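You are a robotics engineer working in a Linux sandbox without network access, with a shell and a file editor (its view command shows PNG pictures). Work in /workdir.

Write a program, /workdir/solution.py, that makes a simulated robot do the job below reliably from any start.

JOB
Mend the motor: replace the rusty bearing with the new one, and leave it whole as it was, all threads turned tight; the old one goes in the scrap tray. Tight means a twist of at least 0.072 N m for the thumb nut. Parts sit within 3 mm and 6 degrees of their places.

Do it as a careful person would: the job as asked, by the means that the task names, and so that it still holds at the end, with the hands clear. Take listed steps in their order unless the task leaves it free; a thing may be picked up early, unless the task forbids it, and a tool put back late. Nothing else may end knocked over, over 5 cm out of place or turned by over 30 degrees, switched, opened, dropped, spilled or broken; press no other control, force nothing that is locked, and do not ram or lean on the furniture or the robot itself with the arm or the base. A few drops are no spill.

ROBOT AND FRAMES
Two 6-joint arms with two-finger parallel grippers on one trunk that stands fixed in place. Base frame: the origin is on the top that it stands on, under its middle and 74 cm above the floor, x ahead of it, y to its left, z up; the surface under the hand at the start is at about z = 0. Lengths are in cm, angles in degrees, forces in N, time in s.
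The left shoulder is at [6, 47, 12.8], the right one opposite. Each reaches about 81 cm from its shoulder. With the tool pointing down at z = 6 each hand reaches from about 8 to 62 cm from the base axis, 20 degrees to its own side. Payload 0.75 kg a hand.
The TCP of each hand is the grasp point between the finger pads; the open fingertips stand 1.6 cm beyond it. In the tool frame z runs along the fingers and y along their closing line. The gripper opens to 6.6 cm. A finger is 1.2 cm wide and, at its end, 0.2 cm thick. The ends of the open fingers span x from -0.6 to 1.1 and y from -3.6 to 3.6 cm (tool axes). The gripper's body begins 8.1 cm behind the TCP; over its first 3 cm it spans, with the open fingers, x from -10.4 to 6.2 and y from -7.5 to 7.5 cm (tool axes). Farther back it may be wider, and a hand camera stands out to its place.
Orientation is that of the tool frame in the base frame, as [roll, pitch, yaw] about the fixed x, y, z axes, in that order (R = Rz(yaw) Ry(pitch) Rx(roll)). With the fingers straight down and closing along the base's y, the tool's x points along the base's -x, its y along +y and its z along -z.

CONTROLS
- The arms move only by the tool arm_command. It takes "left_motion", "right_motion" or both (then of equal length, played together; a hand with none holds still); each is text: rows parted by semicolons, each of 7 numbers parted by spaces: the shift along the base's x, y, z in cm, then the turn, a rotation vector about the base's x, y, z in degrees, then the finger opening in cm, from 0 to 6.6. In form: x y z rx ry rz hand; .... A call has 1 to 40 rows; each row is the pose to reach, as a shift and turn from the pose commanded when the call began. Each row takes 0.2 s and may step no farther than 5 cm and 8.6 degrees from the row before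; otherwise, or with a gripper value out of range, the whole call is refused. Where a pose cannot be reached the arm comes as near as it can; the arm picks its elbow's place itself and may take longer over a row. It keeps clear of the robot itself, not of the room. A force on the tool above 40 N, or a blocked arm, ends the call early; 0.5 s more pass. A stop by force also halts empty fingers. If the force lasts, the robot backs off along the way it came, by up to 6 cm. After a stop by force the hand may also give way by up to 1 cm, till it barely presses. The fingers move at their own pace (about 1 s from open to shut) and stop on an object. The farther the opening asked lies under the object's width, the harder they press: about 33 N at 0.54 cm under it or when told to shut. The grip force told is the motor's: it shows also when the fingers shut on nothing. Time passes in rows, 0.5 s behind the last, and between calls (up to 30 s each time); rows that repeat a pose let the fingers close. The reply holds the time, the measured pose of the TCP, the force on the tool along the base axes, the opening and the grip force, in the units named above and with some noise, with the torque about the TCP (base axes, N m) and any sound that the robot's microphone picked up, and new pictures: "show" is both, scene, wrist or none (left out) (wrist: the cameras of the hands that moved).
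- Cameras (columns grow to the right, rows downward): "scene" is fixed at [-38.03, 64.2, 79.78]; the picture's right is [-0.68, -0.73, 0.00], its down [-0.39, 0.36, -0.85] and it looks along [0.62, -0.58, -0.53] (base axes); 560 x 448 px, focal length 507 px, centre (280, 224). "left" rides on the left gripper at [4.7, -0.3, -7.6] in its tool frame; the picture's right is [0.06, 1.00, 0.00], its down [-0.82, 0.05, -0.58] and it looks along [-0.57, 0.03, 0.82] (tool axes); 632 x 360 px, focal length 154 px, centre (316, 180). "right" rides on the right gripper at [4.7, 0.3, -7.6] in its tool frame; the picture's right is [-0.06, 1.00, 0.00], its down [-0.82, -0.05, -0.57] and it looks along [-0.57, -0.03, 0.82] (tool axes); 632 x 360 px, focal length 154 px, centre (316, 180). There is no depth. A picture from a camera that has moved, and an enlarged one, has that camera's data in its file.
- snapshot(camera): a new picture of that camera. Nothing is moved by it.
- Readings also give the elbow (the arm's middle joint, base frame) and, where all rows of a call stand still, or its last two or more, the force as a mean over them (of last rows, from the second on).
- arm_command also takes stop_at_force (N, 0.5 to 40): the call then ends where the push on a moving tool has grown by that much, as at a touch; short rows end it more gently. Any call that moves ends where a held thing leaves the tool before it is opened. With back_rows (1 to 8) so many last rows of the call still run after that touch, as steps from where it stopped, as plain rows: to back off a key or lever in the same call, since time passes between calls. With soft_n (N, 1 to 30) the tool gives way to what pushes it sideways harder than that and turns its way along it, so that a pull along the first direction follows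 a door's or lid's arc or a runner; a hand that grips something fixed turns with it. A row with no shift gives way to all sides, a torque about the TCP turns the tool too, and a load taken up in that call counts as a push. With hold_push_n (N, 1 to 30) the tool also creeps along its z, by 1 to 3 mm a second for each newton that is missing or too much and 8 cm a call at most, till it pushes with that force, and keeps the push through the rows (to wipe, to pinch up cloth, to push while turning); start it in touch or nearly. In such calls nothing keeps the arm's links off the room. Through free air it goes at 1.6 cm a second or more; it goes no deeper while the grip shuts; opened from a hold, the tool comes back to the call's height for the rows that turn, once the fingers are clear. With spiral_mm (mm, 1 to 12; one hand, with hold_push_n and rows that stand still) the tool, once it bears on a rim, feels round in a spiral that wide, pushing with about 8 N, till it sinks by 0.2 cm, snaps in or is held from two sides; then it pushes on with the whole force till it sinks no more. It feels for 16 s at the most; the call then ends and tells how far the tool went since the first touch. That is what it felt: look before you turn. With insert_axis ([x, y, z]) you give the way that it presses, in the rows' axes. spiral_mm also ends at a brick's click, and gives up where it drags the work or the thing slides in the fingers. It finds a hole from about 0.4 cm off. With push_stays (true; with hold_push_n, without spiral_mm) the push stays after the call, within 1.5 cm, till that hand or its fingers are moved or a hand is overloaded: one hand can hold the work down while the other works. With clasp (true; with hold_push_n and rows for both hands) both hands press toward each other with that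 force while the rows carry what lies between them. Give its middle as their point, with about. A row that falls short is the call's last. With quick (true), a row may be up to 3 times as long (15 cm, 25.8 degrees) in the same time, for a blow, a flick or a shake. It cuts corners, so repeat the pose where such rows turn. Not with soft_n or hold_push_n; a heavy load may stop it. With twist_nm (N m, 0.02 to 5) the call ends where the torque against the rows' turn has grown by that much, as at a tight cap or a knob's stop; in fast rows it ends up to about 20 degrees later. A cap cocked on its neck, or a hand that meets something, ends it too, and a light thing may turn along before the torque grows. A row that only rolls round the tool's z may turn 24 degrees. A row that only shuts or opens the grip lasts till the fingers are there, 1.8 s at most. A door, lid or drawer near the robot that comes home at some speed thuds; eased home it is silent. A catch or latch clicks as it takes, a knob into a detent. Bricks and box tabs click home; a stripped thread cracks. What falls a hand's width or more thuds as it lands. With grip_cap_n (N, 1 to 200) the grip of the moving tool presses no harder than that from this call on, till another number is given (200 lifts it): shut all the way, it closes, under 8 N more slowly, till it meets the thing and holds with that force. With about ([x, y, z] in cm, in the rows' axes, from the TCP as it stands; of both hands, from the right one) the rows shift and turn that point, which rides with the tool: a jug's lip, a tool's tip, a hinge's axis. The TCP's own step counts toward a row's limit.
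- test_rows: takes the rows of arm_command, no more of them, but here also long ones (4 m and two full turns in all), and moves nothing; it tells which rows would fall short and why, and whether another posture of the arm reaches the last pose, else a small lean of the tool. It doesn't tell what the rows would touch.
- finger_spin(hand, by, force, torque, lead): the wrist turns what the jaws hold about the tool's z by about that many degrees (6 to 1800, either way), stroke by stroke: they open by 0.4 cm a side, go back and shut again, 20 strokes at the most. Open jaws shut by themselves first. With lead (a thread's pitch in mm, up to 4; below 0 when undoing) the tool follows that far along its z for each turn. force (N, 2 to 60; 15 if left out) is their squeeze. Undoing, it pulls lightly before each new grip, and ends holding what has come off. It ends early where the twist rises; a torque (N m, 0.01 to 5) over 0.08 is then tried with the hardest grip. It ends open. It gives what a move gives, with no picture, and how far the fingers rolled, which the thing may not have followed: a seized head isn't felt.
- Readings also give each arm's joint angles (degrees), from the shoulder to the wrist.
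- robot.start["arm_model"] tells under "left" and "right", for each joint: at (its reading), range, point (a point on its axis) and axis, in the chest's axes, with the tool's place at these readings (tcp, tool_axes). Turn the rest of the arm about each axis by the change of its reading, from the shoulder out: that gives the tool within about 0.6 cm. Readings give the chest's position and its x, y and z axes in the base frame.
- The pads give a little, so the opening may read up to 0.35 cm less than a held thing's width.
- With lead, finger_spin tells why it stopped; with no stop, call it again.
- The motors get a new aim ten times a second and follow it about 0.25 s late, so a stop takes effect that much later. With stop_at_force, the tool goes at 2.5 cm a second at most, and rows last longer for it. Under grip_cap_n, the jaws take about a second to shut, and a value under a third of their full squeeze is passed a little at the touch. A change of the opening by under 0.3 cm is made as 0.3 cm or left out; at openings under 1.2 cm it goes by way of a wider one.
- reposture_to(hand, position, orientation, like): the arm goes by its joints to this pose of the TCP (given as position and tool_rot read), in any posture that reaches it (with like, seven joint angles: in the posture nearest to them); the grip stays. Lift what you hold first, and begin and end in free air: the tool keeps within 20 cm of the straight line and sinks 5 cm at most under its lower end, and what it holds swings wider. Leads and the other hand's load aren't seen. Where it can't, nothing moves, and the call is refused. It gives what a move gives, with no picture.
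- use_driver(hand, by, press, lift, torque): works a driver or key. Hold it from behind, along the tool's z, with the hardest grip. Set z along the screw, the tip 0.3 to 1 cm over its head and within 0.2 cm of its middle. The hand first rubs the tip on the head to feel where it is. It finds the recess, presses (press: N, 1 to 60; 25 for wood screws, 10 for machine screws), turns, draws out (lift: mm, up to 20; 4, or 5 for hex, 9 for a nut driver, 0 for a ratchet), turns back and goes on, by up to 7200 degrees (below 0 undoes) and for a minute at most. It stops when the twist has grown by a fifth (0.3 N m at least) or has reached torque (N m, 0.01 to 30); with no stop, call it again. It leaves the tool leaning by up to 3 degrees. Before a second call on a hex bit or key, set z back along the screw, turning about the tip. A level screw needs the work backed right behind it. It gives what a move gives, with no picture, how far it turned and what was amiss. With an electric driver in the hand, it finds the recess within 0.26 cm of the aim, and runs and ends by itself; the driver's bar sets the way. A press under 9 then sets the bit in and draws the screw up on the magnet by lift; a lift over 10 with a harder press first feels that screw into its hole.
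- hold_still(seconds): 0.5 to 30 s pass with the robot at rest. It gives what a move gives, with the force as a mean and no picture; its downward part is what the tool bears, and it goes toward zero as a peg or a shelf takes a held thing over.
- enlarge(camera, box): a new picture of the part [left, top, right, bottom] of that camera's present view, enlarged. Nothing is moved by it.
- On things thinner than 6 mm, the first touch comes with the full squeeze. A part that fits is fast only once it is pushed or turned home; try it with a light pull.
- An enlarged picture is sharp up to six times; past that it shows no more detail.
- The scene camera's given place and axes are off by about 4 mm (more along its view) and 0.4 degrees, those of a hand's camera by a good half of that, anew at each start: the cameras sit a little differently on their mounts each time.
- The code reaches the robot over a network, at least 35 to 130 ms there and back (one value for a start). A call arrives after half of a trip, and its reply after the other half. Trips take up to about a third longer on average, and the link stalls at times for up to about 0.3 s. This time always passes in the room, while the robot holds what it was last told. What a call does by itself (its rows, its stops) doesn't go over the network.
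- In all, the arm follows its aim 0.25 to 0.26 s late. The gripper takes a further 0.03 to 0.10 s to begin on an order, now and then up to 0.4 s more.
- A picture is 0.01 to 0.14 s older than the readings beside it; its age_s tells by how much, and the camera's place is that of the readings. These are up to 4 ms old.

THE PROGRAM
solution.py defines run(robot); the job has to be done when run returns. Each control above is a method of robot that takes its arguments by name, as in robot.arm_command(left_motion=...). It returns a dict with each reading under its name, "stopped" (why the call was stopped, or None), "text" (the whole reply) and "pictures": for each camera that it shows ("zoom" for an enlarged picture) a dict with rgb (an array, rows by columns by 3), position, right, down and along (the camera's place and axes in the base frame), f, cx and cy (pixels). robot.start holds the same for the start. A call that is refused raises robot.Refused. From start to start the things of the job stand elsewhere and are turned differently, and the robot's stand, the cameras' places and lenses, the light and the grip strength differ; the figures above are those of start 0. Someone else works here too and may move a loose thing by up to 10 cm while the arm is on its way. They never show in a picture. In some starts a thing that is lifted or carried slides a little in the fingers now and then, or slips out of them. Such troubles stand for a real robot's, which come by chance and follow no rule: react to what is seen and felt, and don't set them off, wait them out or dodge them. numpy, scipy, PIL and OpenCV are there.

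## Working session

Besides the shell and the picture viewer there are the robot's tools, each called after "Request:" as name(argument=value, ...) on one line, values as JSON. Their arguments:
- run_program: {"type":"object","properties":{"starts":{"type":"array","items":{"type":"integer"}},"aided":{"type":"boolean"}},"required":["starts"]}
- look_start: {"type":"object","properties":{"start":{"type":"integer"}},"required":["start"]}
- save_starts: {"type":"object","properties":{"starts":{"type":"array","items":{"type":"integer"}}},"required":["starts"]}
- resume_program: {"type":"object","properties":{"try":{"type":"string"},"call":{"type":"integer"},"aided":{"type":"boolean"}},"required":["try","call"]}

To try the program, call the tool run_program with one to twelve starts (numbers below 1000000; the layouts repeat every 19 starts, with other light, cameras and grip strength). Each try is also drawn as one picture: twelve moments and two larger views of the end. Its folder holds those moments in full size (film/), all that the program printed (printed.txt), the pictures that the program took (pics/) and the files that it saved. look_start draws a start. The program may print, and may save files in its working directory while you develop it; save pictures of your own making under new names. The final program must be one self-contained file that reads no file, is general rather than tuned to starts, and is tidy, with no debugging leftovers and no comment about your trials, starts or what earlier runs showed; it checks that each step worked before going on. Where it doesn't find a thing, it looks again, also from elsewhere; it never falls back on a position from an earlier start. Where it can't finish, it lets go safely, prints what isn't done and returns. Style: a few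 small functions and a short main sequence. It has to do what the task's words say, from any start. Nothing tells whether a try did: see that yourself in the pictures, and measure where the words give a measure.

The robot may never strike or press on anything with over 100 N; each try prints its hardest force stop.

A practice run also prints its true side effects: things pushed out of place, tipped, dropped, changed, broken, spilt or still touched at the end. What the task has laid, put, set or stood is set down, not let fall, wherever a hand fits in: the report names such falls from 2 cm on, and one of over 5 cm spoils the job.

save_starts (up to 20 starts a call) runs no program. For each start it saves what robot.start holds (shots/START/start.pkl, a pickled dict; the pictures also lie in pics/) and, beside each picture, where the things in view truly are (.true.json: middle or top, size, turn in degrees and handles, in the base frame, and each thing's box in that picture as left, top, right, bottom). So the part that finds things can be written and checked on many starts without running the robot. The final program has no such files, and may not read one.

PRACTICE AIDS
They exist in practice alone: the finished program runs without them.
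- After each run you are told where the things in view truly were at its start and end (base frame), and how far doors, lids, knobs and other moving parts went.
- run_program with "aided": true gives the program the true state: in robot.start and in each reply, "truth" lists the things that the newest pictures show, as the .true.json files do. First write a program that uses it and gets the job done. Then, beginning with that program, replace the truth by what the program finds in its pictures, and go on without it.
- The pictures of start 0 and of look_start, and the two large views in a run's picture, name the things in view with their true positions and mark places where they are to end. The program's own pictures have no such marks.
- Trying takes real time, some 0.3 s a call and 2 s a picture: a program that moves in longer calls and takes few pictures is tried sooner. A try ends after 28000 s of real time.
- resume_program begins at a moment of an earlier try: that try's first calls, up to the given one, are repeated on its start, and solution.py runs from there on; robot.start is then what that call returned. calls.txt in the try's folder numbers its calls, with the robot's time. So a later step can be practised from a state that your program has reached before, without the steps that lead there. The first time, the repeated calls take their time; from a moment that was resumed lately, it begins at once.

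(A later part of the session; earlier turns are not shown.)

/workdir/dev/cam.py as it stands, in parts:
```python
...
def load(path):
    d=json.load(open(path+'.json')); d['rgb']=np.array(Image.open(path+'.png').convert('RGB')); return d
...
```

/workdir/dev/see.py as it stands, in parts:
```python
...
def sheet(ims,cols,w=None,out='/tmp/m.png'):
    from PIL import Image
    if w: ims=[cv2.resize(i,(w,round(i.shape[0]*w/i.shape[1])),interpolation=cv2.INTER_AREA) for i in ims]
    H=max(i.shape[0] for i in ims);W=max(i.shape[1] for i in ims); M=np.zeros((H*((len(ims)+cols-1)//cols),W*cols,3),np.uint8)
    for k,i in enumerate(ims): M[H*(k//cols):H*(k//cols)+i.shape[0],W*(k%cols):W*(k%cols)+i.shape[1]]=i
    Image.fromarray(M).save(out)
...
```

```bash
cd /workdir; cat dev/cal2.py; cat dev/cal3.py; cat dev/mont.py; ls runs; cat shots/0/pics/*.true.json 2>/dev/null | head -c 3000; ls shots/0 shots/0/pics
```

```text
from cal1 import *
from geo import *
items=[];meta=[]
for s in (0,6,7,13,15):
    for k,v in enumerate(pickle.load(open(f'/workdir/runs/026_start{s}/cal.pkl','rb'))['views']):
        if k%10 in (1,2,3,5,6):
            view=nominal(v); p,R,sc,info=fit(view,v['m'])
            if sc[2]>.68: items.append([view,p,R])
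print(len(items))
make=lambda g:Shape([(g['r'],g['zb'],g['ct']),(g['kr'],g['ct'],19.3)],[(-g['h'],g['h'],g['h'],0,g['pt'],0)],[(g['ri'],g['ct'])],HID[1:])
g=bundle(make,dict(ct=17.85,kr=1.5,h=8.57,pt=.8,ri=5.78,r=6.65,zb=9.2),items,iters=7)
import pickle
from see import *
from scipy.optimize import least_squares
F=pickle.load(open('/tmp/fits.pkl','rb'))
print('fits ok',np.mean([f['sc'][2]>.8 for f in F]),[ (f['s'],f['k'],round(f['sc'][2],2)) for f in F if f['sc'][2]<=.8])
def lever(h,q):
    p,R=fk(h,q); e=SH[h]+Rz(q[0])@Ry(q[1])@UP; w=p-R[:,2]*HAND; r=lambda x:(Rz(-q[0])@(x-SH[h]))[0]
    m=w+R[:,2]*9
    return np.array([0,(.6*r(e)+r(m))/50,(r(m)-r(e))/30,0,(r(m)-r(w))/9,0])
def model(x,f,use):
    h,q=f['h'],f['q']; p0,R0=fk(h,q); e=f['qc']-q
    p,R=fk(h,q+x[:6]+use[0]*lever(h,q)*[0,x[12],x[13],0,x[14],0]+use[1]*np.array([x[15]*e[0],x[16]*e[1],x[17]*e[2],0,0,0]))
    o=p+R@(R0.T@(f['o']-p0)+x[6:9]); A=R@Rv(x[9:12])@R0.T@f['A']
    # motor as seen in the nominal frame
    G=f['A']@A.T; pm=f['o']+G@(np.array([*f['m'],0])-o)
    return np.r_[pm-f['p'],rv(G@f['R'].T)],pm+G[:,2]*17.8-f['p']-f['R'][:,2]*17.8
for use in ((0,0),(1,0),(1,1)):
  print('use',use)
  for s in (0,6,7,13,15):
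    for h in ('left','right'):
        S=[f for f in F if f['s']==s and f['h']==h and f['sc'][2]>.8]
        def res(x): 
            out=[x/np.array([4]*6+[.3]*3+[.3]*3+[2]*3+[1]*3)]
            for f in S:
                d=model(x,f,use)[0]; C=np.linalg.inv(f['H'])+np.diag([.03**2]*3+[.1**2]*3); out.append(np.linalg.solve(np.linalg.cholesky(C),d))
            return np.concatenate(out)
        x=least_squares(res,np.zeros(18),loss='soft_l1').x; D=[model(x,f,use) for f in S]
        print(s,h[0],len(S),x[:6],x[6:9],x[12:15] if use[0] else '',x[15:] if use[1] else '','top rms',np.sqrt(np.mean([d[1]**2 for d in D],0)),'rot',np.sqrt(np.mean([d[0][3:]**2 for d in D],0)))
import sys,glob
from PIL import Image, ImageDraw
def mont(files,out,cols=3,w=632):
    ims=[Image.open(f).convert('RGB') for f in files]
    ims=[i.resize((w,round(i.height*w/i.width))) if i.width!=w else i for i in ims]
    rows=[ims[i:i+cols] for i in range(0,len(ims),cols)]
    H=[max(i.height for i in r) for r in rows]
    M=Image.new('RGB',(w*min(cols,len(ims)),sum(H))); y=0;k=0
    for r,h in zip(rows,H):
        for x,i in enumerate(r):
            M.paste(i,(x*w,y)); ImageDraw.Draw(M).text((x*w+3,y+2),files[k].split('/')[-1],fill=(255,255,0)); k+=1
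        y+=h
    M.save(out)
if __name__=='__main__':
    mont(sys.argv[3:],'/tmp/m.png',int(sys.argv[1]),int(sys.argv[2]))
002_start0
003_start0
004_start0
005_start0
006_start0
007_start0
008_start12
008_start14
008_start16
008_start18
008_start2
008_start6
009_start0
010_start0
011_start0
012_start0
013_start0
014_start0
015_start0
016_start0
017_start0
018_start0
018_start1
019_start0
020_start0
021_start0
022_start0
023_start0
024_start0
025_start0
026_start0
026_start1
026_start13
026_start15
026_start6
026_start7
{"time_s": 0.0, "things": [{"name": "new bearing", "centre": [9.5, -6.6, 0.8], "size": [3.2, 3.2, 1.6], "yaw": -85.0, "tilt": 0, "foot_top_z": [0.0, 1.6]}, {"name": "fan wheel", "centre": [25.0, -1.0, 14.8], "size": [10.4, 10.4, 2.2], "yaw": -90.0, "tilt": 0, "foot_top_z": [13.7, 15.9]}, {"name": "fan cowl", "centre": [25.0, -1.0, 14.3], "size": [13.3, 13.3, 10.1], "yaw": -90.0, "tilt": 0, "foot_top_z": [9.2, 19.3], "box": [0, 22, 48, 106]}, {"name": "scrap tray", "top": [22.8, -25.6, 0.4], "size": [11.8, 8.8], "yaw": 146.0}, {"name": "scrap tray", "centre": [22.8, -25.6, 1.4], "size": [13.0, 10.0, 2.8], "yaw": 146.0, "tilt": 0, "foot_top_z": [0.0, 2.8]}, {"name": "leaflet", "centre": [49.1, -6.4, 13.3], "size": [42.0, 19.3, 26.5], "yaw": -87.0, "tilt": 0, "foot_top_z": [0.0, 26.5], "box": [0, 131, 191, 228]}]}{"time_s": 0.0, "things": [{"name": "new bearing", "centre": [9.5, -6.6, 0.8], "size": [3.2, 3.2, 1.6], "yaw": -85.0, "tilt": 0, "foot_top_z": [0.0, 1.6]}, {"name": "fan wheel", "centre": [25.0, -1.0, 14.8], "size": [10.4, 10.4, 2.2], "yaw": -90.0, "tilt": 0, "foot_top_z": [13.7, 15.9], "box": [416, 29, 482, 114]}, {"name": "fan cowl", "centre": [25.0, -1.0, 14.3], "size": [13.3, 13.3, 10.1], "yaw": -90.0, "tilt": 0, "foot_top_z": [9.2, 19.3], "box":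 [384, 2, 525, 129]}, {"name": "scrap tray", "top": [22.8, -25.6, 0.4], "size": [11.8, 8.8], "yaw": 146.0}, {"name": "scrap tray", "centre": [22.8, -25.6, 1.4], "size": [13.0, 10.0, 2.8], "yaw": 146.0, "tilt": 0, "foot_top_z": [0.0, 2.8], "box": [253, 27, 320, 120]}, {"name": "leaflet", "centre": [49.1, -6.4, 13.3], "size": [42.0, 19.3, 26.5], "yaw": -87.0, "tilt": 0, "foot_top_z": [0.0, 26.5], "box": [293, 128, 480, 279]}]}{"time_s": 0.0, "things": [{"name": "new bearing", "centre": [9.5, -6.6, 0.8], "size": [3.2, 3.2, 1.6], "yaw": -85.0, "tilt": 0, "foot_top_z": [0.0, 1.6], "box": [360, 318, 376, 333]}, {"name": "fan wheel", "centre": [25.0, -1.0, 14.8], "size": [10.4, 10.4, 2.2], "yaw": -90.0, "tilt": 0, "foot_top_z": [13.7, 15.9], "box": [280, 245, 324, 259]}, {"name": "fan cowl", "centre": [25.0, -1.0, 14.3], "size": [13.3, 13.3, 10.1], "yaw": -90.0, "tilt": 0, "foot_top_z": [9.2, 19.3], "box": [271, 227, 333, 293]}, {"name": "scrap tray", "top": [22.8, -25.6, 0.4], "size": [11.8, 8.8], "yaw": 146.0}, {"name": "scrap tray", "centre": [22.8, -25.6, 1.4], "size": [13.0, 10.0, 2.8], "yaw": 146.0, "tilt": 0, "foot_top_z": [0.0, 2.8], "box": [348, 242, 401, 283]}, {"name": "leaflet", "centre": [49.1, -6.4, 13.3], "size": [42.0, 19.3, 26.5], "yaw": -87.0, "tilt": 0, "foot_top_z": [0.0, 26.5], "box": [162, 134, 328, 307]}]}shots/0:
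pics
start.pkl

shots/0/pics:
000_left.json
000_left.png
000_left.true.json
000_right.json
000_right.png
000_right.true.json
000_scene.json
000_scene.png
000_scene.true.json
```

View /workdir/start0/pics/000_scene.png

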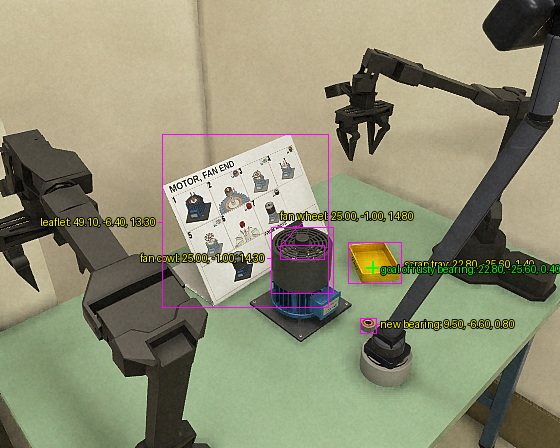

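```bash
cd /workdir; for r in 009 010 011 012 013 014 015 016 017 020 021 022 023 024 025; do echo $r $(ls runs/${r}_start0/pics | grep -c png) $(ls runs/${r}_start0/pics | grep png | tr '\n' ' ' | sed 's/.png//g'); done; cat runs/013_start0/pics/$(ls runs/013_start0/pics | grep 'zoom.json' | head -1)
```

```text
009 15 051_zoom 057_zoom 058_scene 059_zoom 061_zoom 062_scene 063_zoom 066_scene 067_zoom 070_scene 071_zoom 074_scene 075_zoom 078_scene 079_zoom
010 22 082_zoom 083_zoom 087_zoom 089_scene 090_zoom 093_zoom 098_zoom 103_zoom 108_zoom 109_scene 110_zoom 115_scene 116_zoom 118_scene 119_zoom 122_zoom 129_zoom 130_scene 131_zoom 136_zoom 137_scene 138_zoom
011 13 141_zoom 145_zoom 150_zoom 151_scene 152_zoom 155_scene 156_zoom 159_scene 160_zoom 163_scene 164_zoom 167_scene 168_zoom
012 15 142_zoom 151_zoom 154_zoom 156_zoom 158_zoom 160_zoom 164_scene 165_zoom 171_zoom 177_zoom 183_zoom 194_zoom 205_zoom 214_zoom 218_zoom
013 23 219_zoom 221_zoom 233_scene 234_zoom 236_right 237_zoom 240_right 243_zoom 281_zoom 284_zoom 295_zoom 297_right 298_zoom 301_right 304_zoom 342_zoom 344_zoom 355_zoom 357_right 358_zoom 361_right 362_zoom 363_zoom
014 17 365_zoom 368_zoom 372_zoom 374_zoom 379_scene 380_zoom 382_zoom 383_zoom 385_zoom 386_zoom 388_zoom 389_zoom 400_zoom 403_right 407_right 408_zoom 409_zoom
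015 15 411_zoom 416_zoom 418_zoom 428_scene 429_zoom 431_zoom 440_zoom 442_zoom 446_right 447_zoom 451_zoom 454_zoom 456_zoom 462_zoom 463_zoom
016 8 464_zoom 467_scene 468_zoom 487_zoom 491_zoom 500_zoom 502_zoom 509_zoom
017 6 492_zoom 500_scene 501_zoom 513_zoom 516_zoom 533_zoom
020 11 517_zoom 536_scene 537_zoom 539_zoom 551_zoom 559_zoom 560_zoom 562_zoom 563_zoom 574_zoom 577_zoom
021 20 578_zoom 594_zoom 596_zoom 597_scene 598_zoom 605_zoom 609_zoom 610_zoom 616_zoom 618_zoom 623_zoom 629_zoom 635_zoom 641_zoom 648_zoom 665_zoom 677_zoom 690_zoom 702_zoom 706_zoom
022 16 579_zoom 597_scene 598_zoom 602_zoom 610_zoom 612_zoom 619_zoom 626_zoom 633_zoom 640_zoom 647_zoom 662_zoom 677_zoom 702_zoom 737_zoom 742_zoom
023 18 685_zoom 687_scene 688_zoom 695_zoom 696_zoom 701_zoom 706_zoom 710_zoom 726_zoom 728_zoom 740_zoom 741_zoom 747_zoom 751_zoom 755_zoom 772_zoom 775_zoom 776_zoom
024 18 698_zoom 701_scene 702_zoom 709_zoom 712_zoom 715_zoom 719_zoom 722_zoom 725_zoom 734_zoom 738_zoom 741_zoom 744_zoom 747_zoom 750_zoom 752_zoom 755_zoom 758_zoom
025 13 780_zoom 789_zoom 791_zoom 793_zoom 794_scene 795_zoom 807_zoom 808_zoom 819_zoom 835_zoom 839_zoom 861_zoom 862_zoom
{"position": [-38.03, 64.2, 79.78], "right": [-0.6836, -0.7299, 0.0], "down": [-0.3867, 0.3622, -0.8481], "along": [0.619, -0.5798, -0.5298], "f": 8111.8, "cx": -416.0, "cy": -344.0, "age_s": 0.042}
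```

```bash
cd /workdir/runs; python3 ../dev/mont.py 3 520 009_start0/pics/{051,057,061}_zoom.png 010_start0/pics/{082,087,093,098,103,108,122,129,136}_zoom.png; cp /tmp/m.png /tmp/m1.png; python3 ../dev/mont.py 3 520 013_start0/pics/{236_right,237_zoom,243_zoom,297_right,298_zoom,304_zoom,357_right,358_zoom,362_zoom}.png 014_start0/pics/{365,368,372}_zoom.png
```

```text
(no output)
```

View /tmp/m1.png

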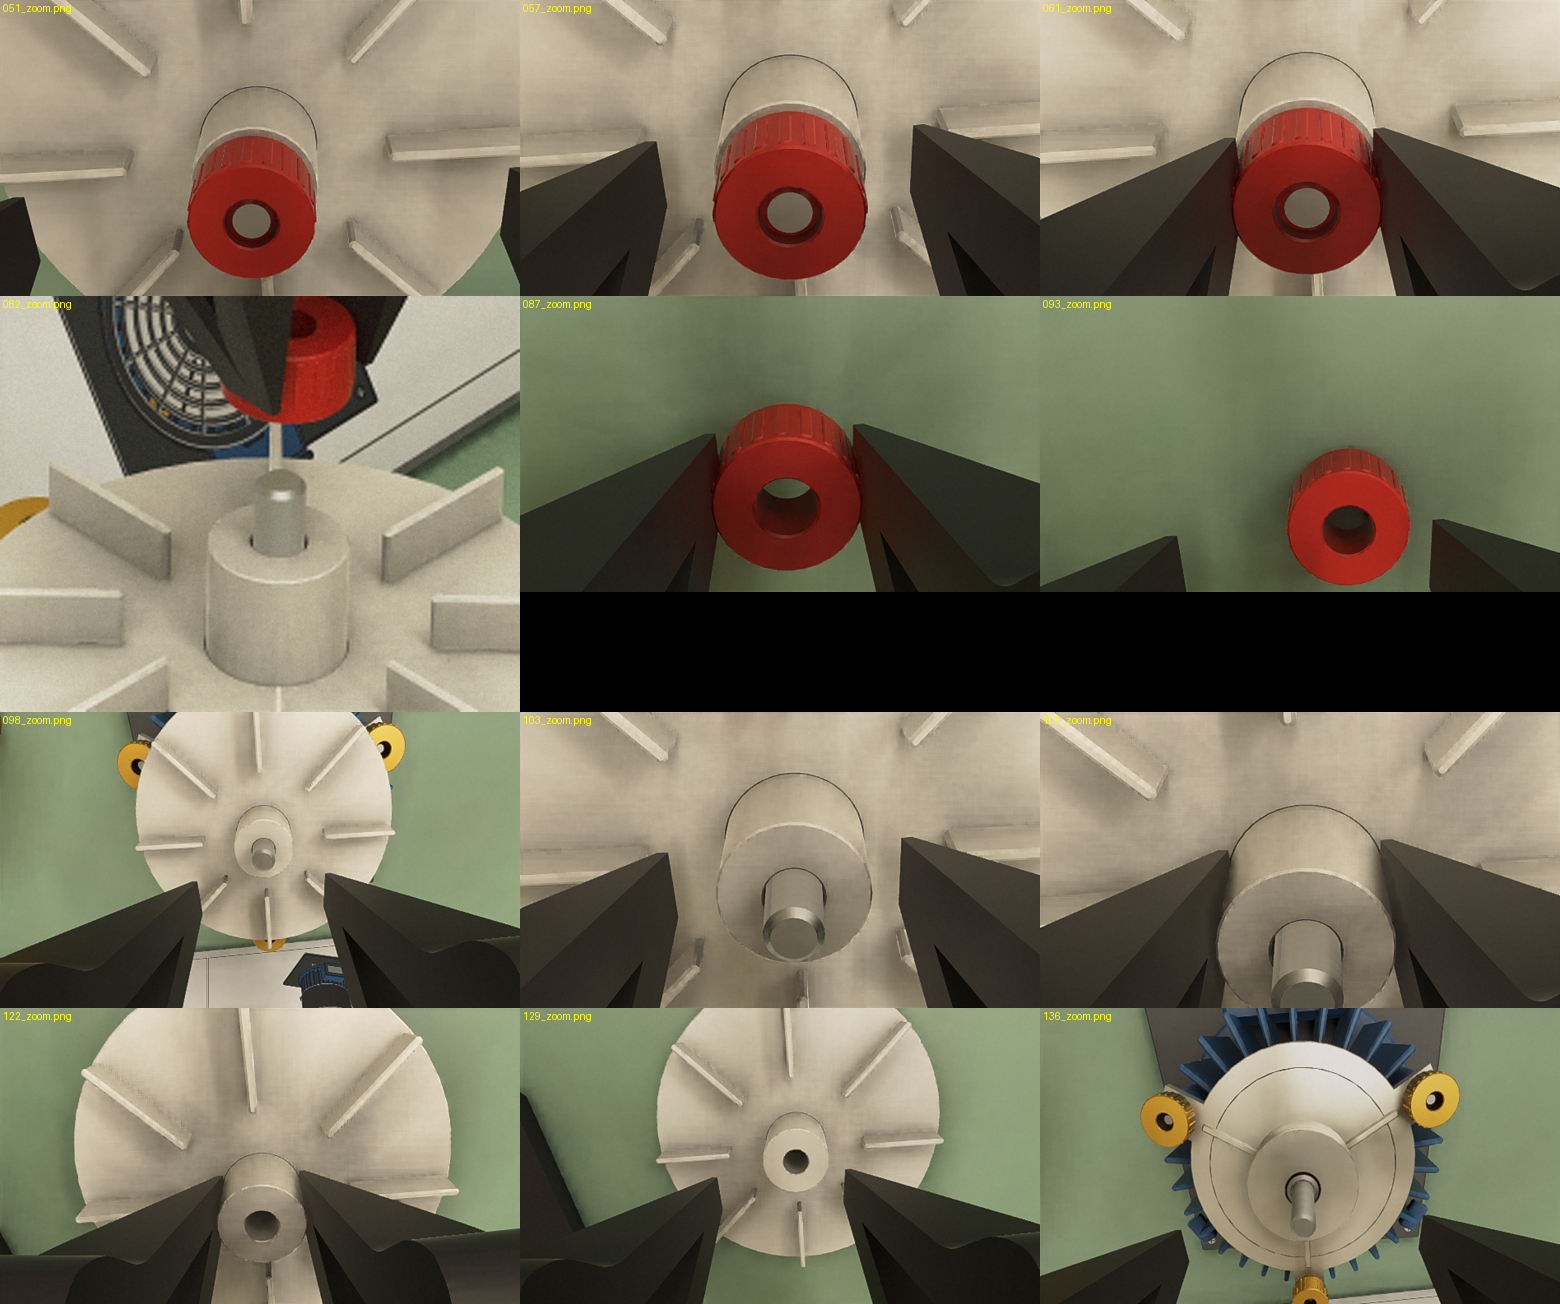

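View /tmp/m.png

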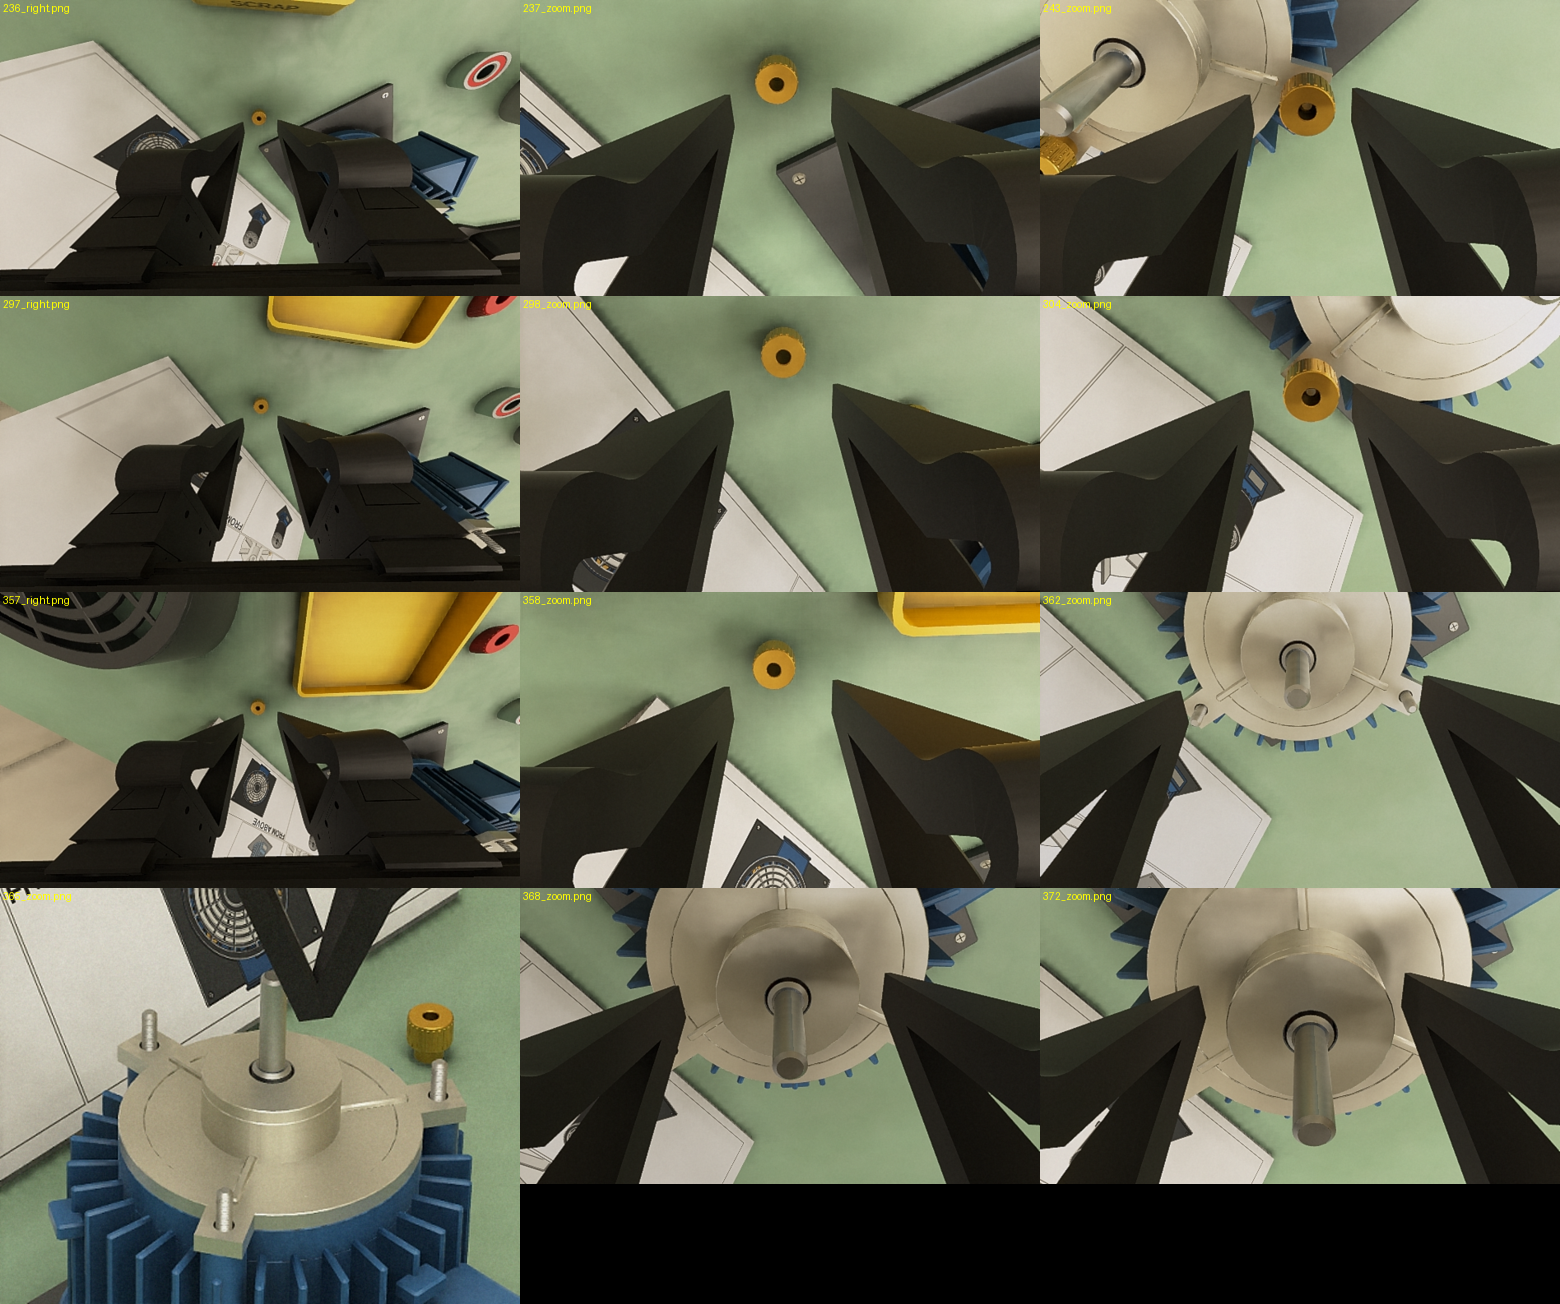

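```bash
cd /workdir/runs; python3 ../dev/mont.py 3 520 014_start0/pics/{383,385,388,400,408,409}_zoom.png 015_start0/pics/{411,416,431,447,451,456}_zoom.png 017_start0/pics/{513,516}_zoom.png 020_start0/pics/{539,551,559,562}_zoom.png
```

```text
(no output)
```

View /tmp/m.png

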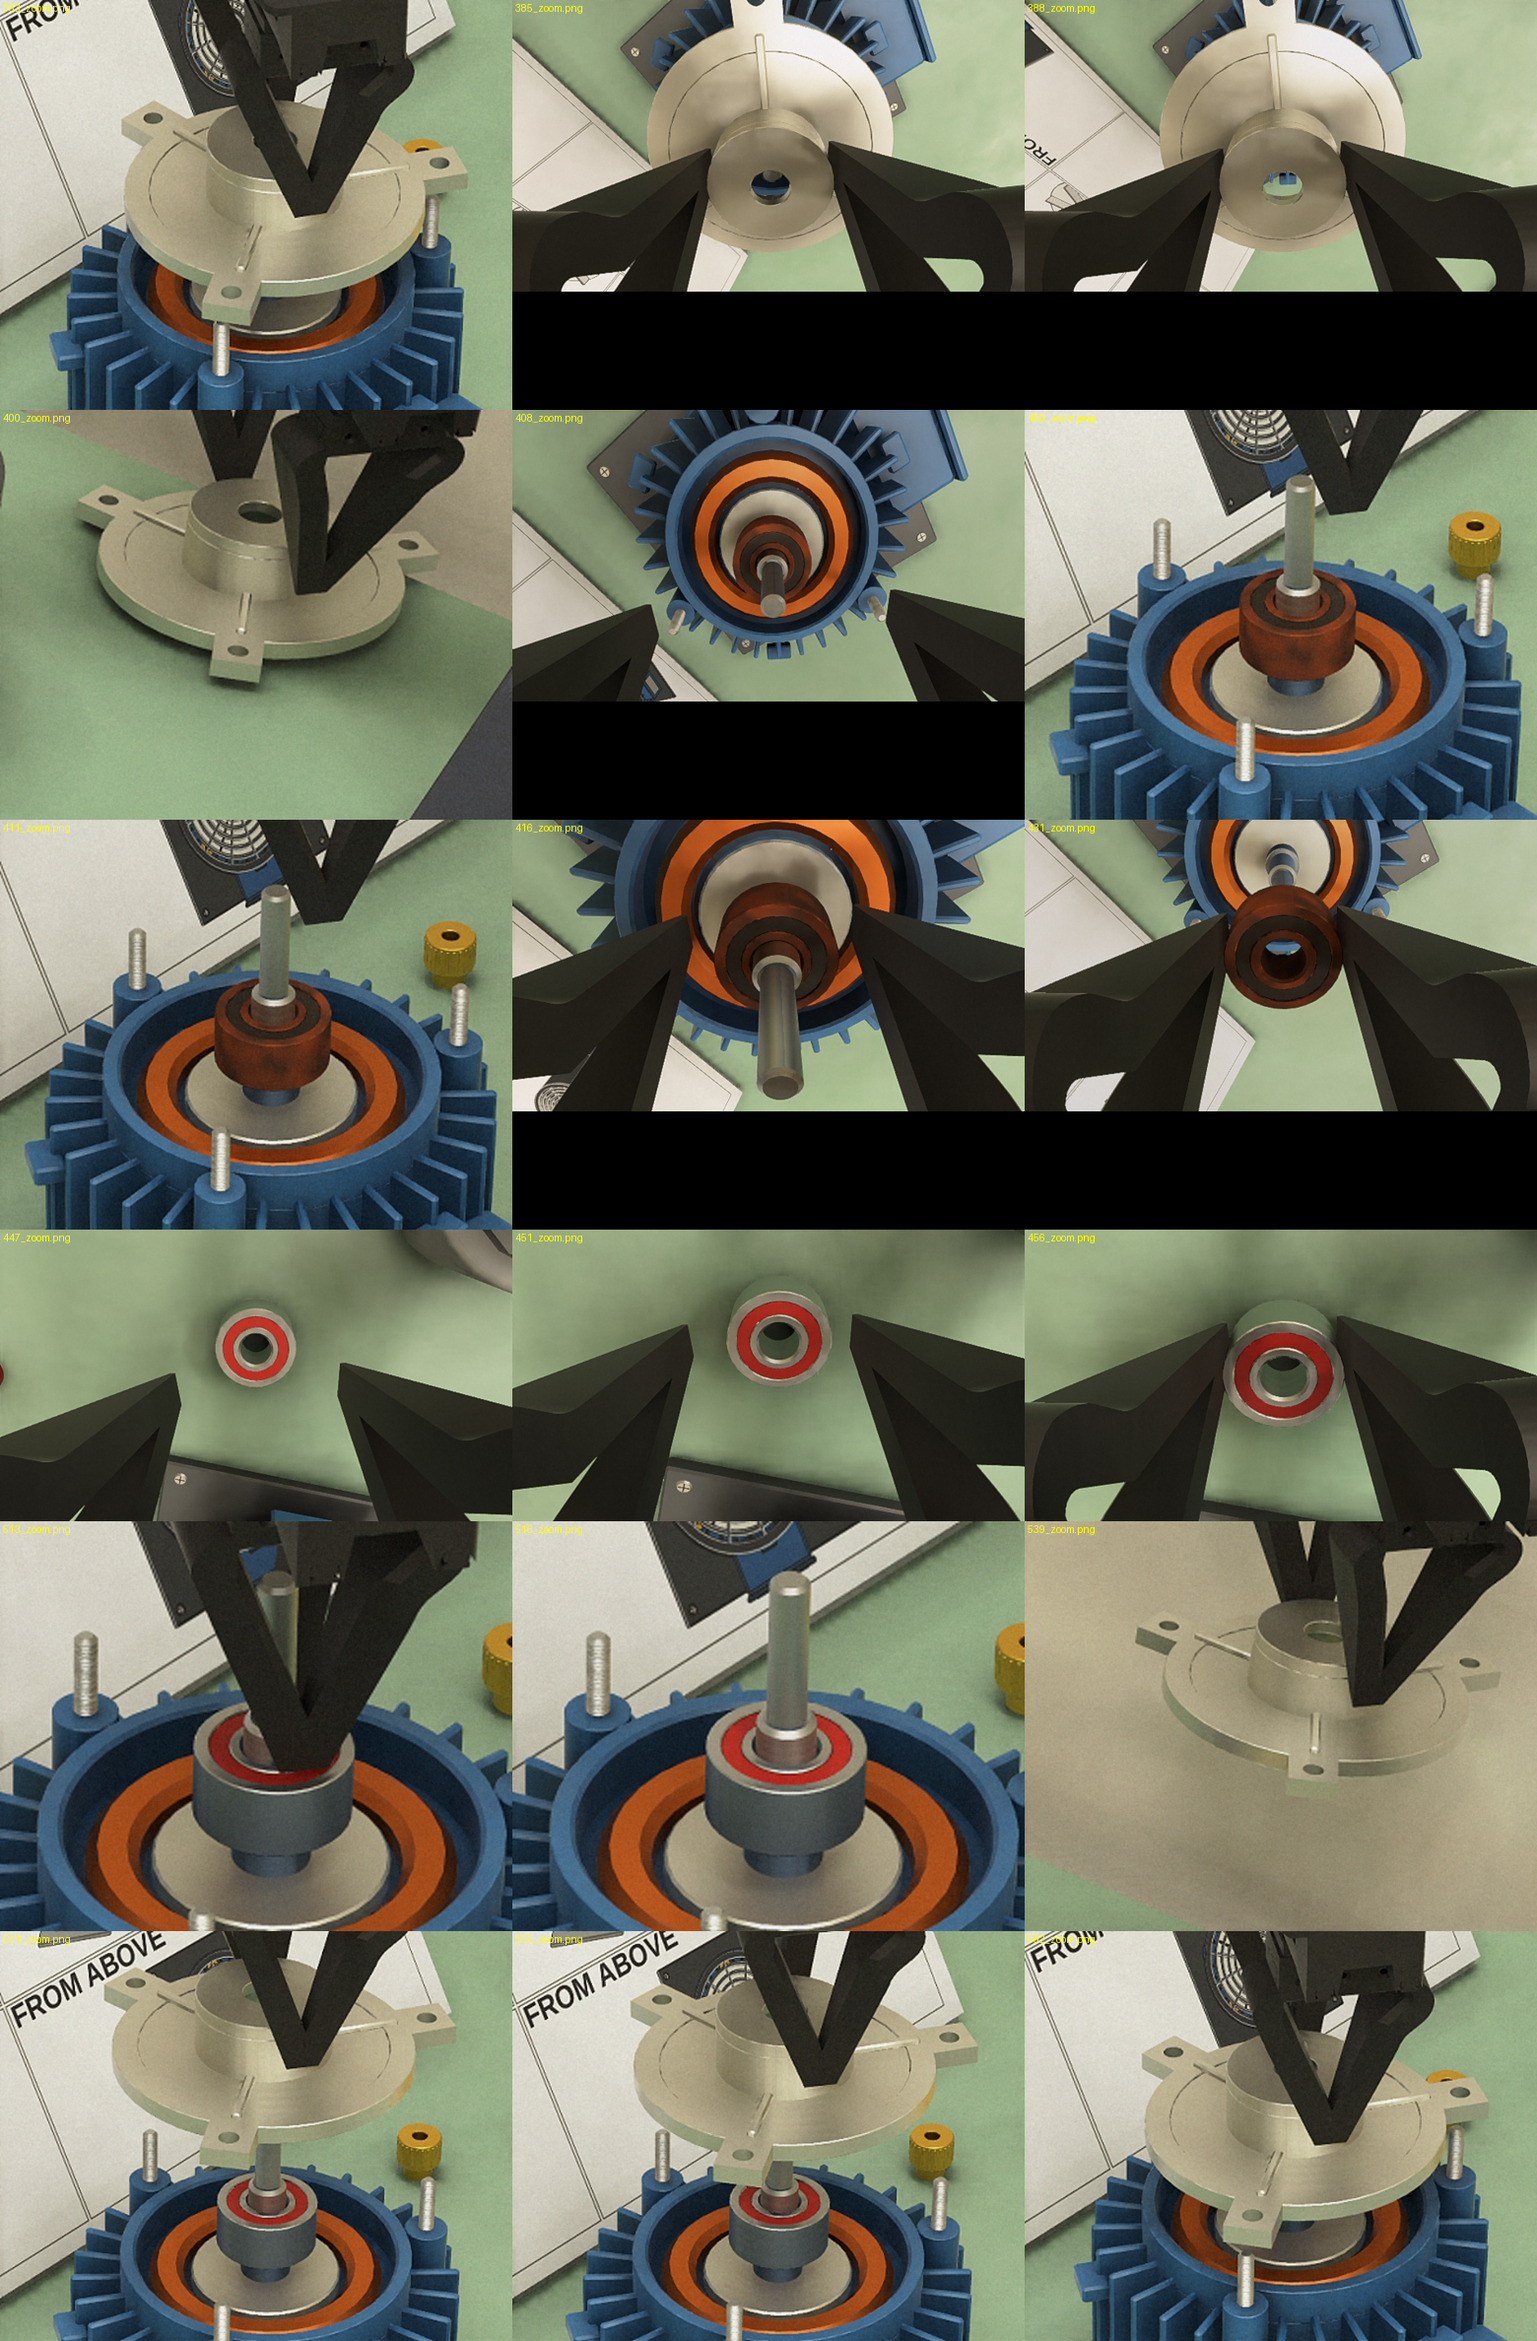

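```bash
cd /workdir/dev; cat > /tmp/a.py <<'E'
import pickle,sys
sys.path.insert(0,'/workdir/dev')
from see import *
ims=[]
for s in (0,7,15):
    V=pickle.load(open(f'/workdir/runs/026_start{s}/cal.pkl','rb'))['views']
    for v in V:
        if 'tips' in v: ims.append(v['tips']['rgb'])
    if s==0: f=[V[1]['full']['rgb'],V[11]['full']['rgb']]
sheet(ims+f,2)
E
python3 /tmp/a.py; grep -n finger_spin /workdir/runs/*/calls.txt | head -20
```

```text
/workdir/runs/011_start0/calls.txt:132:132 120.0 s finger_spin
/workdir/runs/011_start0/calls.txt:135:135 182.2 s finger_spin
/workdir/runs/011_start0/calls.txt:138:138 241.6 s finger_spin
/workdir/runs/011_start0/calls.txt:141:141 293.3 s finger_spin
```

View /tmp/m.png

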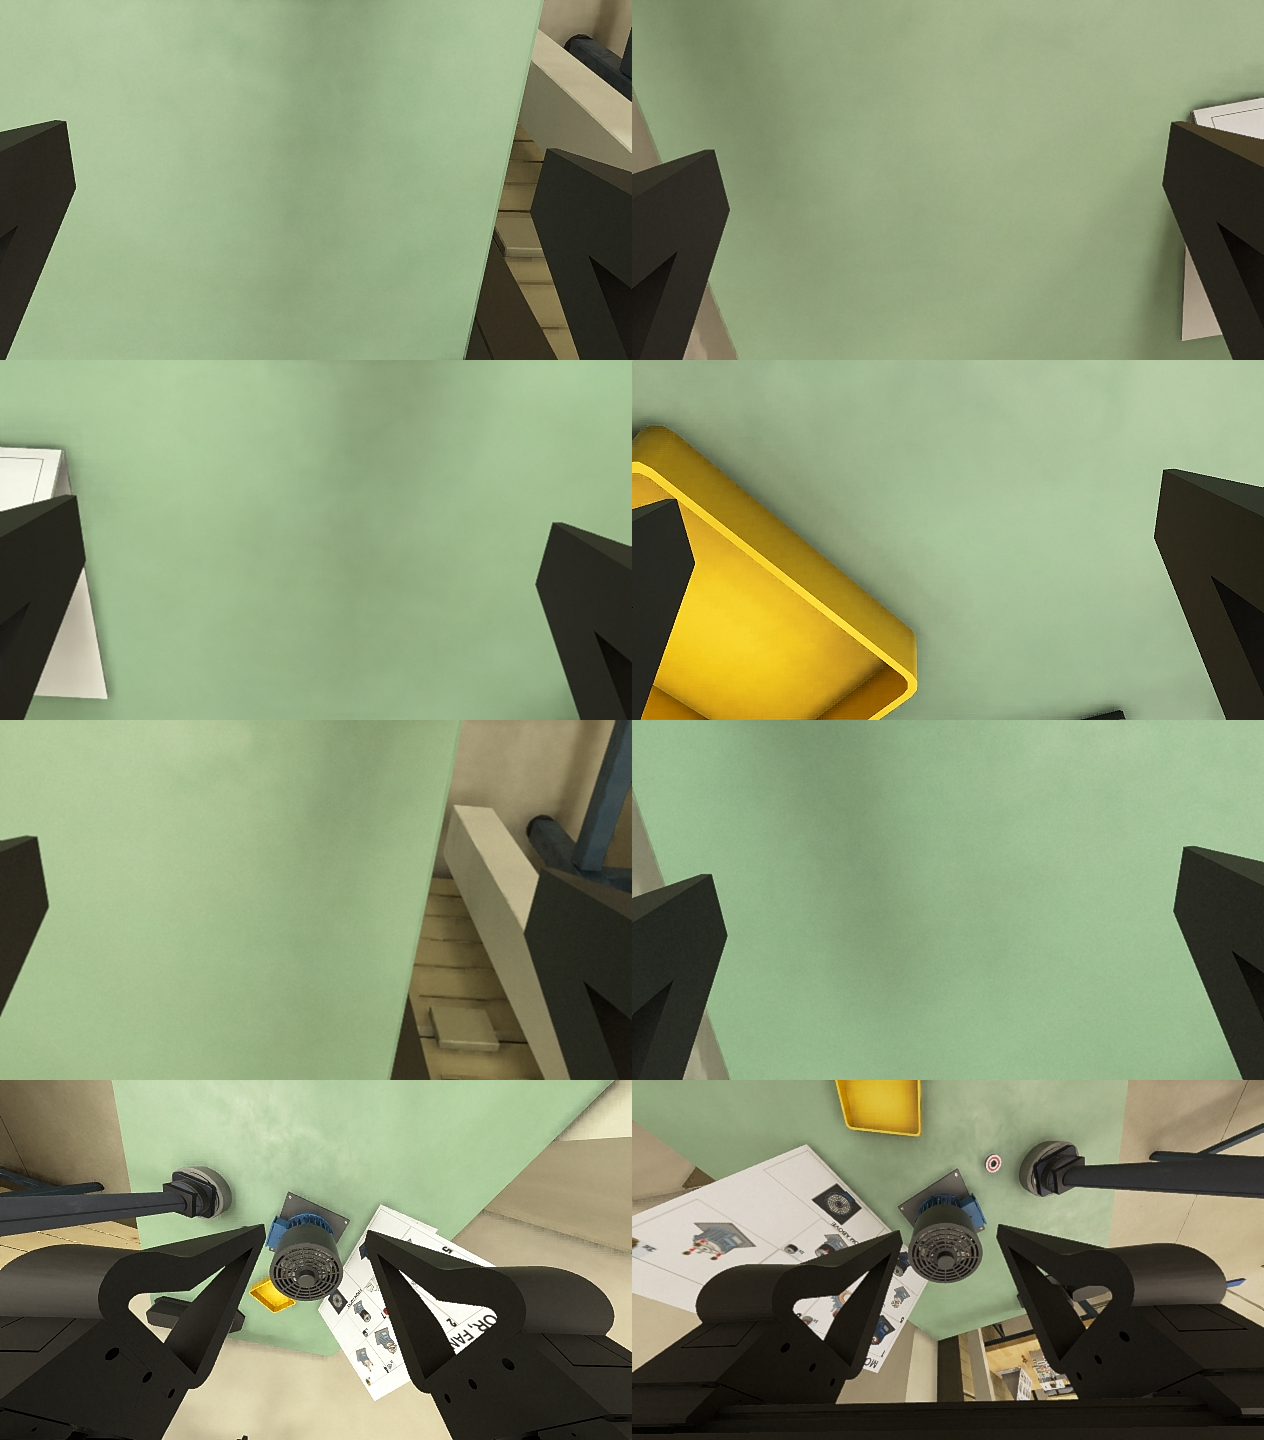

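```bash
cd /workdir/runs; cut -c1-220 011_start0/printed.txt | head -40; ls 022_start0; cut -c1-200 022_start0/printed.txt | head -70
```

```text
calls so far 121
 t 93.2 p [23.24, -6.63, 13.9] rot [-176.4, 0.0, -176.8] F [-4.3, -9.1, -0.2] T [-0.24, 0.02, -0.01] w 2.98 g 0.2 stop None
    [('new bearing', 9.5, -6.6, 0.8, -85.0, 0), ('end shield', 25.7, -1.0, 12.1, -90.0, 0), ('fan wheel', 4.3, -27.2, 1.1, -91.0, 0), ('thumb nut', 30.4, -1.0, 12.5, -90.0, 0), ('thumb nut', 22.3, 3.7, 12.5, -90.0, 0), (
spin t 120.0 p [23.17, -6.65, 13.86] rot [176.5, 2.0, 32.3] F [-1.1, -2.9, -1.3] T [0.25, -0.12, -0.02] w 2.56 g 0.0 stop None
   > ['fingers rolled: -360.0', 'strokes: 3']
[67.7, 19.4, 0.0, 80.8, -1.8, 83.3, -144.4]
    [('thumb nut', 22.3, -5.7, 12.6, -107.0, 0)]
spin t 182.2 p [23.07, -6.73, 14.15] rot [176.7, 2.1, 41.6] F [-0.5, -1.2, -1.5] T [0.21, -0.12, 0.03] w 6.59 g 0.0 stop None
   > ['fingers rolled: -195.0', 'strokes: 3']
[68.0, 18.9, 0.0, 81.0, -2.0, 83.4, -153.5]
    [('thumb nut', 22.3, -5.7, 12.6, 91.0, 0)]
spin t 241.6 p [23.23, -6.65, 14.23] rot [176.9, -2.7, -36.1] F [-0.8, -4.1, -2.1] T [0.26, -0.16, 0.07] w 2.56 g 0.1 stop None
   > ['fingers rolled: -360.0', 'strokes: 5']
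[67.7, 19.3, 0.0, 80.3, -1.9, 84.1, -75.9]
    [('thumb nut', 22.3, -5.7, 12.7, 87.0, 0)]
spin t 293.3 p [23.2, -6.62, 14.53] rot [176.2, 1.7, 26.8] F [-1.3, -4.2, -1.7] T [0.18, -0.13, 0.03] w 4.58 g 0.1 stop None
   > ['fingers rolled: -360.0', 'strokes: 4']
[67.8, 19.3, 0.0, 79.7, -1.8, 84.7, -138.9]
    [('thumb nut', 22.3, -5.7, 12.8, 88.0, 0)]
calls.txt
film
film.png
log.pkl
pics
printed.txt
solution.py
grip t 557.8 [ 34.98 -19.89   2.1 ] F [-3.6, -4.0, 2.2] T [0.04, -0.08, 0.03] w 1.53 
     thumb nut [30.6, -1.1, 14.6] -49.0 2
     thumb nut [30.3, -1.0, 14.3] -50.0 2
down t 568.7 [31.12 -1.84 15.57] F [1.1, 3.4, 3.0] T [-0.21, 0.02, -0.05] w 1.53 
down t 569.4 [31.05 -1.94 15.22] F [2.1, 3.7, 3.8] T [-0.19, 0.15, 0.03] w 1.53 
down t 570.2 [30.99 -1.94 15.1 ] F [1.2, 2.1, 4.8] T [-0.25, 0.05, 0.01] w 1.53 
down t 571.0 [31.02 -1.9  14.81] F [-0.2, 2.6, 3.5] T [-0.2, 0.17, 0.0] w 1.53 
down t 571.7 [31.05 -1.94 14.27] F [8.1, 14.9, 4.7] T [-0.3, 0.08, -0.01] w 1.53 
down t 572.5 [31.05 -1.94 14.27] F [8.0, 12.5, 6.7] T [-0.26, 0.19, 0.0] w 1.53 
down t 573.2 [31.03 -1.93 14.3 ] F [1.6, -0.9, 7.1] T [-0.39, 0.06, -0.03] w 1.53 
     thumb nut [30.4, -1.0, 13.0] -48.0 0
turned t 576.7 [31.06 -1.96 14.2 ] F [2.0, 2.8, 14.4] T [-0.3, 0.03, 0.02] w 1.53 
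     thumb nut [30.4, -1.0, 12.9] -5.0 0
back t 581.8 [31.09 -1.98 14.19] F [-3.1, -7.0, -3.3] T [0.2, -0.05, -0.01] w 2.83 
turned t 587.1 [31.07 -1.94 14.11] F [-4.0, -6.7, 0.1] T [0.06, -0.25, 0.04] w 1.51 
     thumb nut [30.4, -1.0, 12.8] 35.0 0
back t 592.5 [31.08 -1.92 14.12] F [2.1, 7.0, 2.4] T [-0.22, 0.15, -0.03] w 2.81 
turned t 597.0 [31.09 -1.89 14.07] F [0.0, -0.2, -0.3] T [-0.14, 0.01, 0.0] w 1.53 
     thumb nut [30.4, -1.0, 12.8] 75.0 0
back t 602.1 [31.12 -1.89 14.23] F [1.5, 4.0, 3.4] T [-0.23, 0.12, -0.02] w 2.83 
turned t 607.4 [31.08 -1.88 14.12] F [6.3, 8.0, 5.3] T [-0.23, 0.22, 0.01] w 1.51 
     thumb nut [30.4, -1.0, 12.7] 117.0 0
back t 612.5 [31.15 -1.88 14.1 ] F [0.4, 0.5, 0.3] T [-0.05, 0.04, -0.01] w 2.81 
turned t 617.8 [31.09 -1.93 14.05] F [2.2, 1.8, 0.0] T [-0.19, -0.01, 0.01] w 1.51 
     thumb nut [30.4, -1.0, 12.6] 157.0 0
back t 623.0 [31.11 -1.95 14.13] F [-1.4, -0.6, -0.4] T [-0.04, -0.04, -0.03] w 2.81 
turned t 628.2 [31.08 -1.93 14.06] F [5.6, 10.2, 7.8] T [-0.3, 0.13, 0.02] w 1.53 
     thumb nut [30.4, -1.0, 12.6] -163.0 0
back t 633.3 [31.09 -2.   14.03] F [0.2, 1.4, 1.2] T [-0.14, 0.06, -0.02] w 2.83 
 0.69/0.01  0.76/0.02  0.21/0.03  0.90/0.06  0.88/0.00  0.41/0.05  1.67/0.23  1.50/0.22 
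     thumb nut [30.4, -1.0, 12.5] -74.0 0
back t 648.3 [31.1  -1.71 14.17] F [3.0, 5.5, 3.2] T [-0.21, 0.17, -0.04] w 2.83 
 1.15/0.19  1.37/0.21  1.04/0.11  1.84/0.26  1.12/0.14 STOP stopped in row 2 (right hand): the held thing left the tool; the commanded pose is now the measured one
 -0.05/0.02  0.81/0.07  0.74/-0.02 
     thumb nut [30.4, -1.0, 12.5] -78.0 0
STOP stopped in row 9 (right hand): the arm was blocked (hand on something outside); the commanded pose is now the measured one
back t 668.7 [29.22 -1.45 14.03] F [-1.2, -0.6, 4.7] T [0.09, -0.01, -0.26] w 2.94 
STOP stopped in row 7 (right hand): the held thing left the tool; the commanded pose is now the measured one
 -0.03/-0.02  0.56/0.04  1.89/0.32  0.92/0.05  1.82/0.39 STOP stopped in row 2 (right hand): the force on the tool passed its limit at 51 N (the readings are from after the stop); the commanded pose i
 0.08/-0.02  0.96/-0.04  1.14/0.31 
     thumb nut [30.4, -1.0, 12.5] -86.0 0
back t 692.8 [32.84 -4.63 13.21] F [7.6, 2.1, 2.1] T [0.29, -0.03, -0.04] w 2.73 
STOP stopped in row 2 (right hand): the force on the tool passed its limit at 40 N (the readings are from after the stop); the commanded pose is now the measured one
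STOP stopped in row 1 (right hand): the force on the tool passed its limit at 55 N (the readings are from after the stop); the commanded pose is now the measured one
STOP stopped in row 1 (right hand): the force on the tool passed its limit at 53 N (the readings are from after the stop); the commanded pose is now the measured one
STOP stopped in row 1 (right hand): the force on the tool passed its limit at 56 N (the readings are from after the stop); the commanded pose is now the measured one
STOP stopped in row 3 (right hand): the force on the tool passed its limit at 65 N (the readings are from after the stop); the commanded pose is now the measured one
 0.22/0.06 STOP stopped in row 3 (right hand): the force on the tool passed its limit at 70 N (the readings are from after the stop); the commanded pose is now the measured one
 0.14/0.11 STOP stopped in row 3 (right hand): the arm was blocked (hand on something outside); the commanded pose is now the measured one
 0.50/0.28 STOP stopped in row 3 (right hand): the arm was blocked (hand on something outside); the commanded pose is now the measured one
 0.37/0.06 STOP stopped in row 4 (right hand): the force on the tool passed its limit at 57 N (the readings are from after the stop); the commanded pose is now the measured one
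 0.09/0.07 STOP stopped in row 3 (right hand): the force on the tool passed its limit at 48 N (the readings are from after the stop); the commanded pose is now the measured one
 0.25/0.17 STOP stopped in row 3 (right hand): the force on the tool passed its limit at 61 N (the readings are from after the stop); the commanded pose is now the measured one
 0.03/0.04 STOP stopped in row 3 (right hand): the force on the tool passed its limit at 59 N (the readings are from after the stop); the commanded pose is now the measured one
 -0.02/0.03 
     thumb nut [30.4, -1.0, 12.5] -70.0 0
     thumb nut [30.4, -1.0, 12.5] -70.0 0
```

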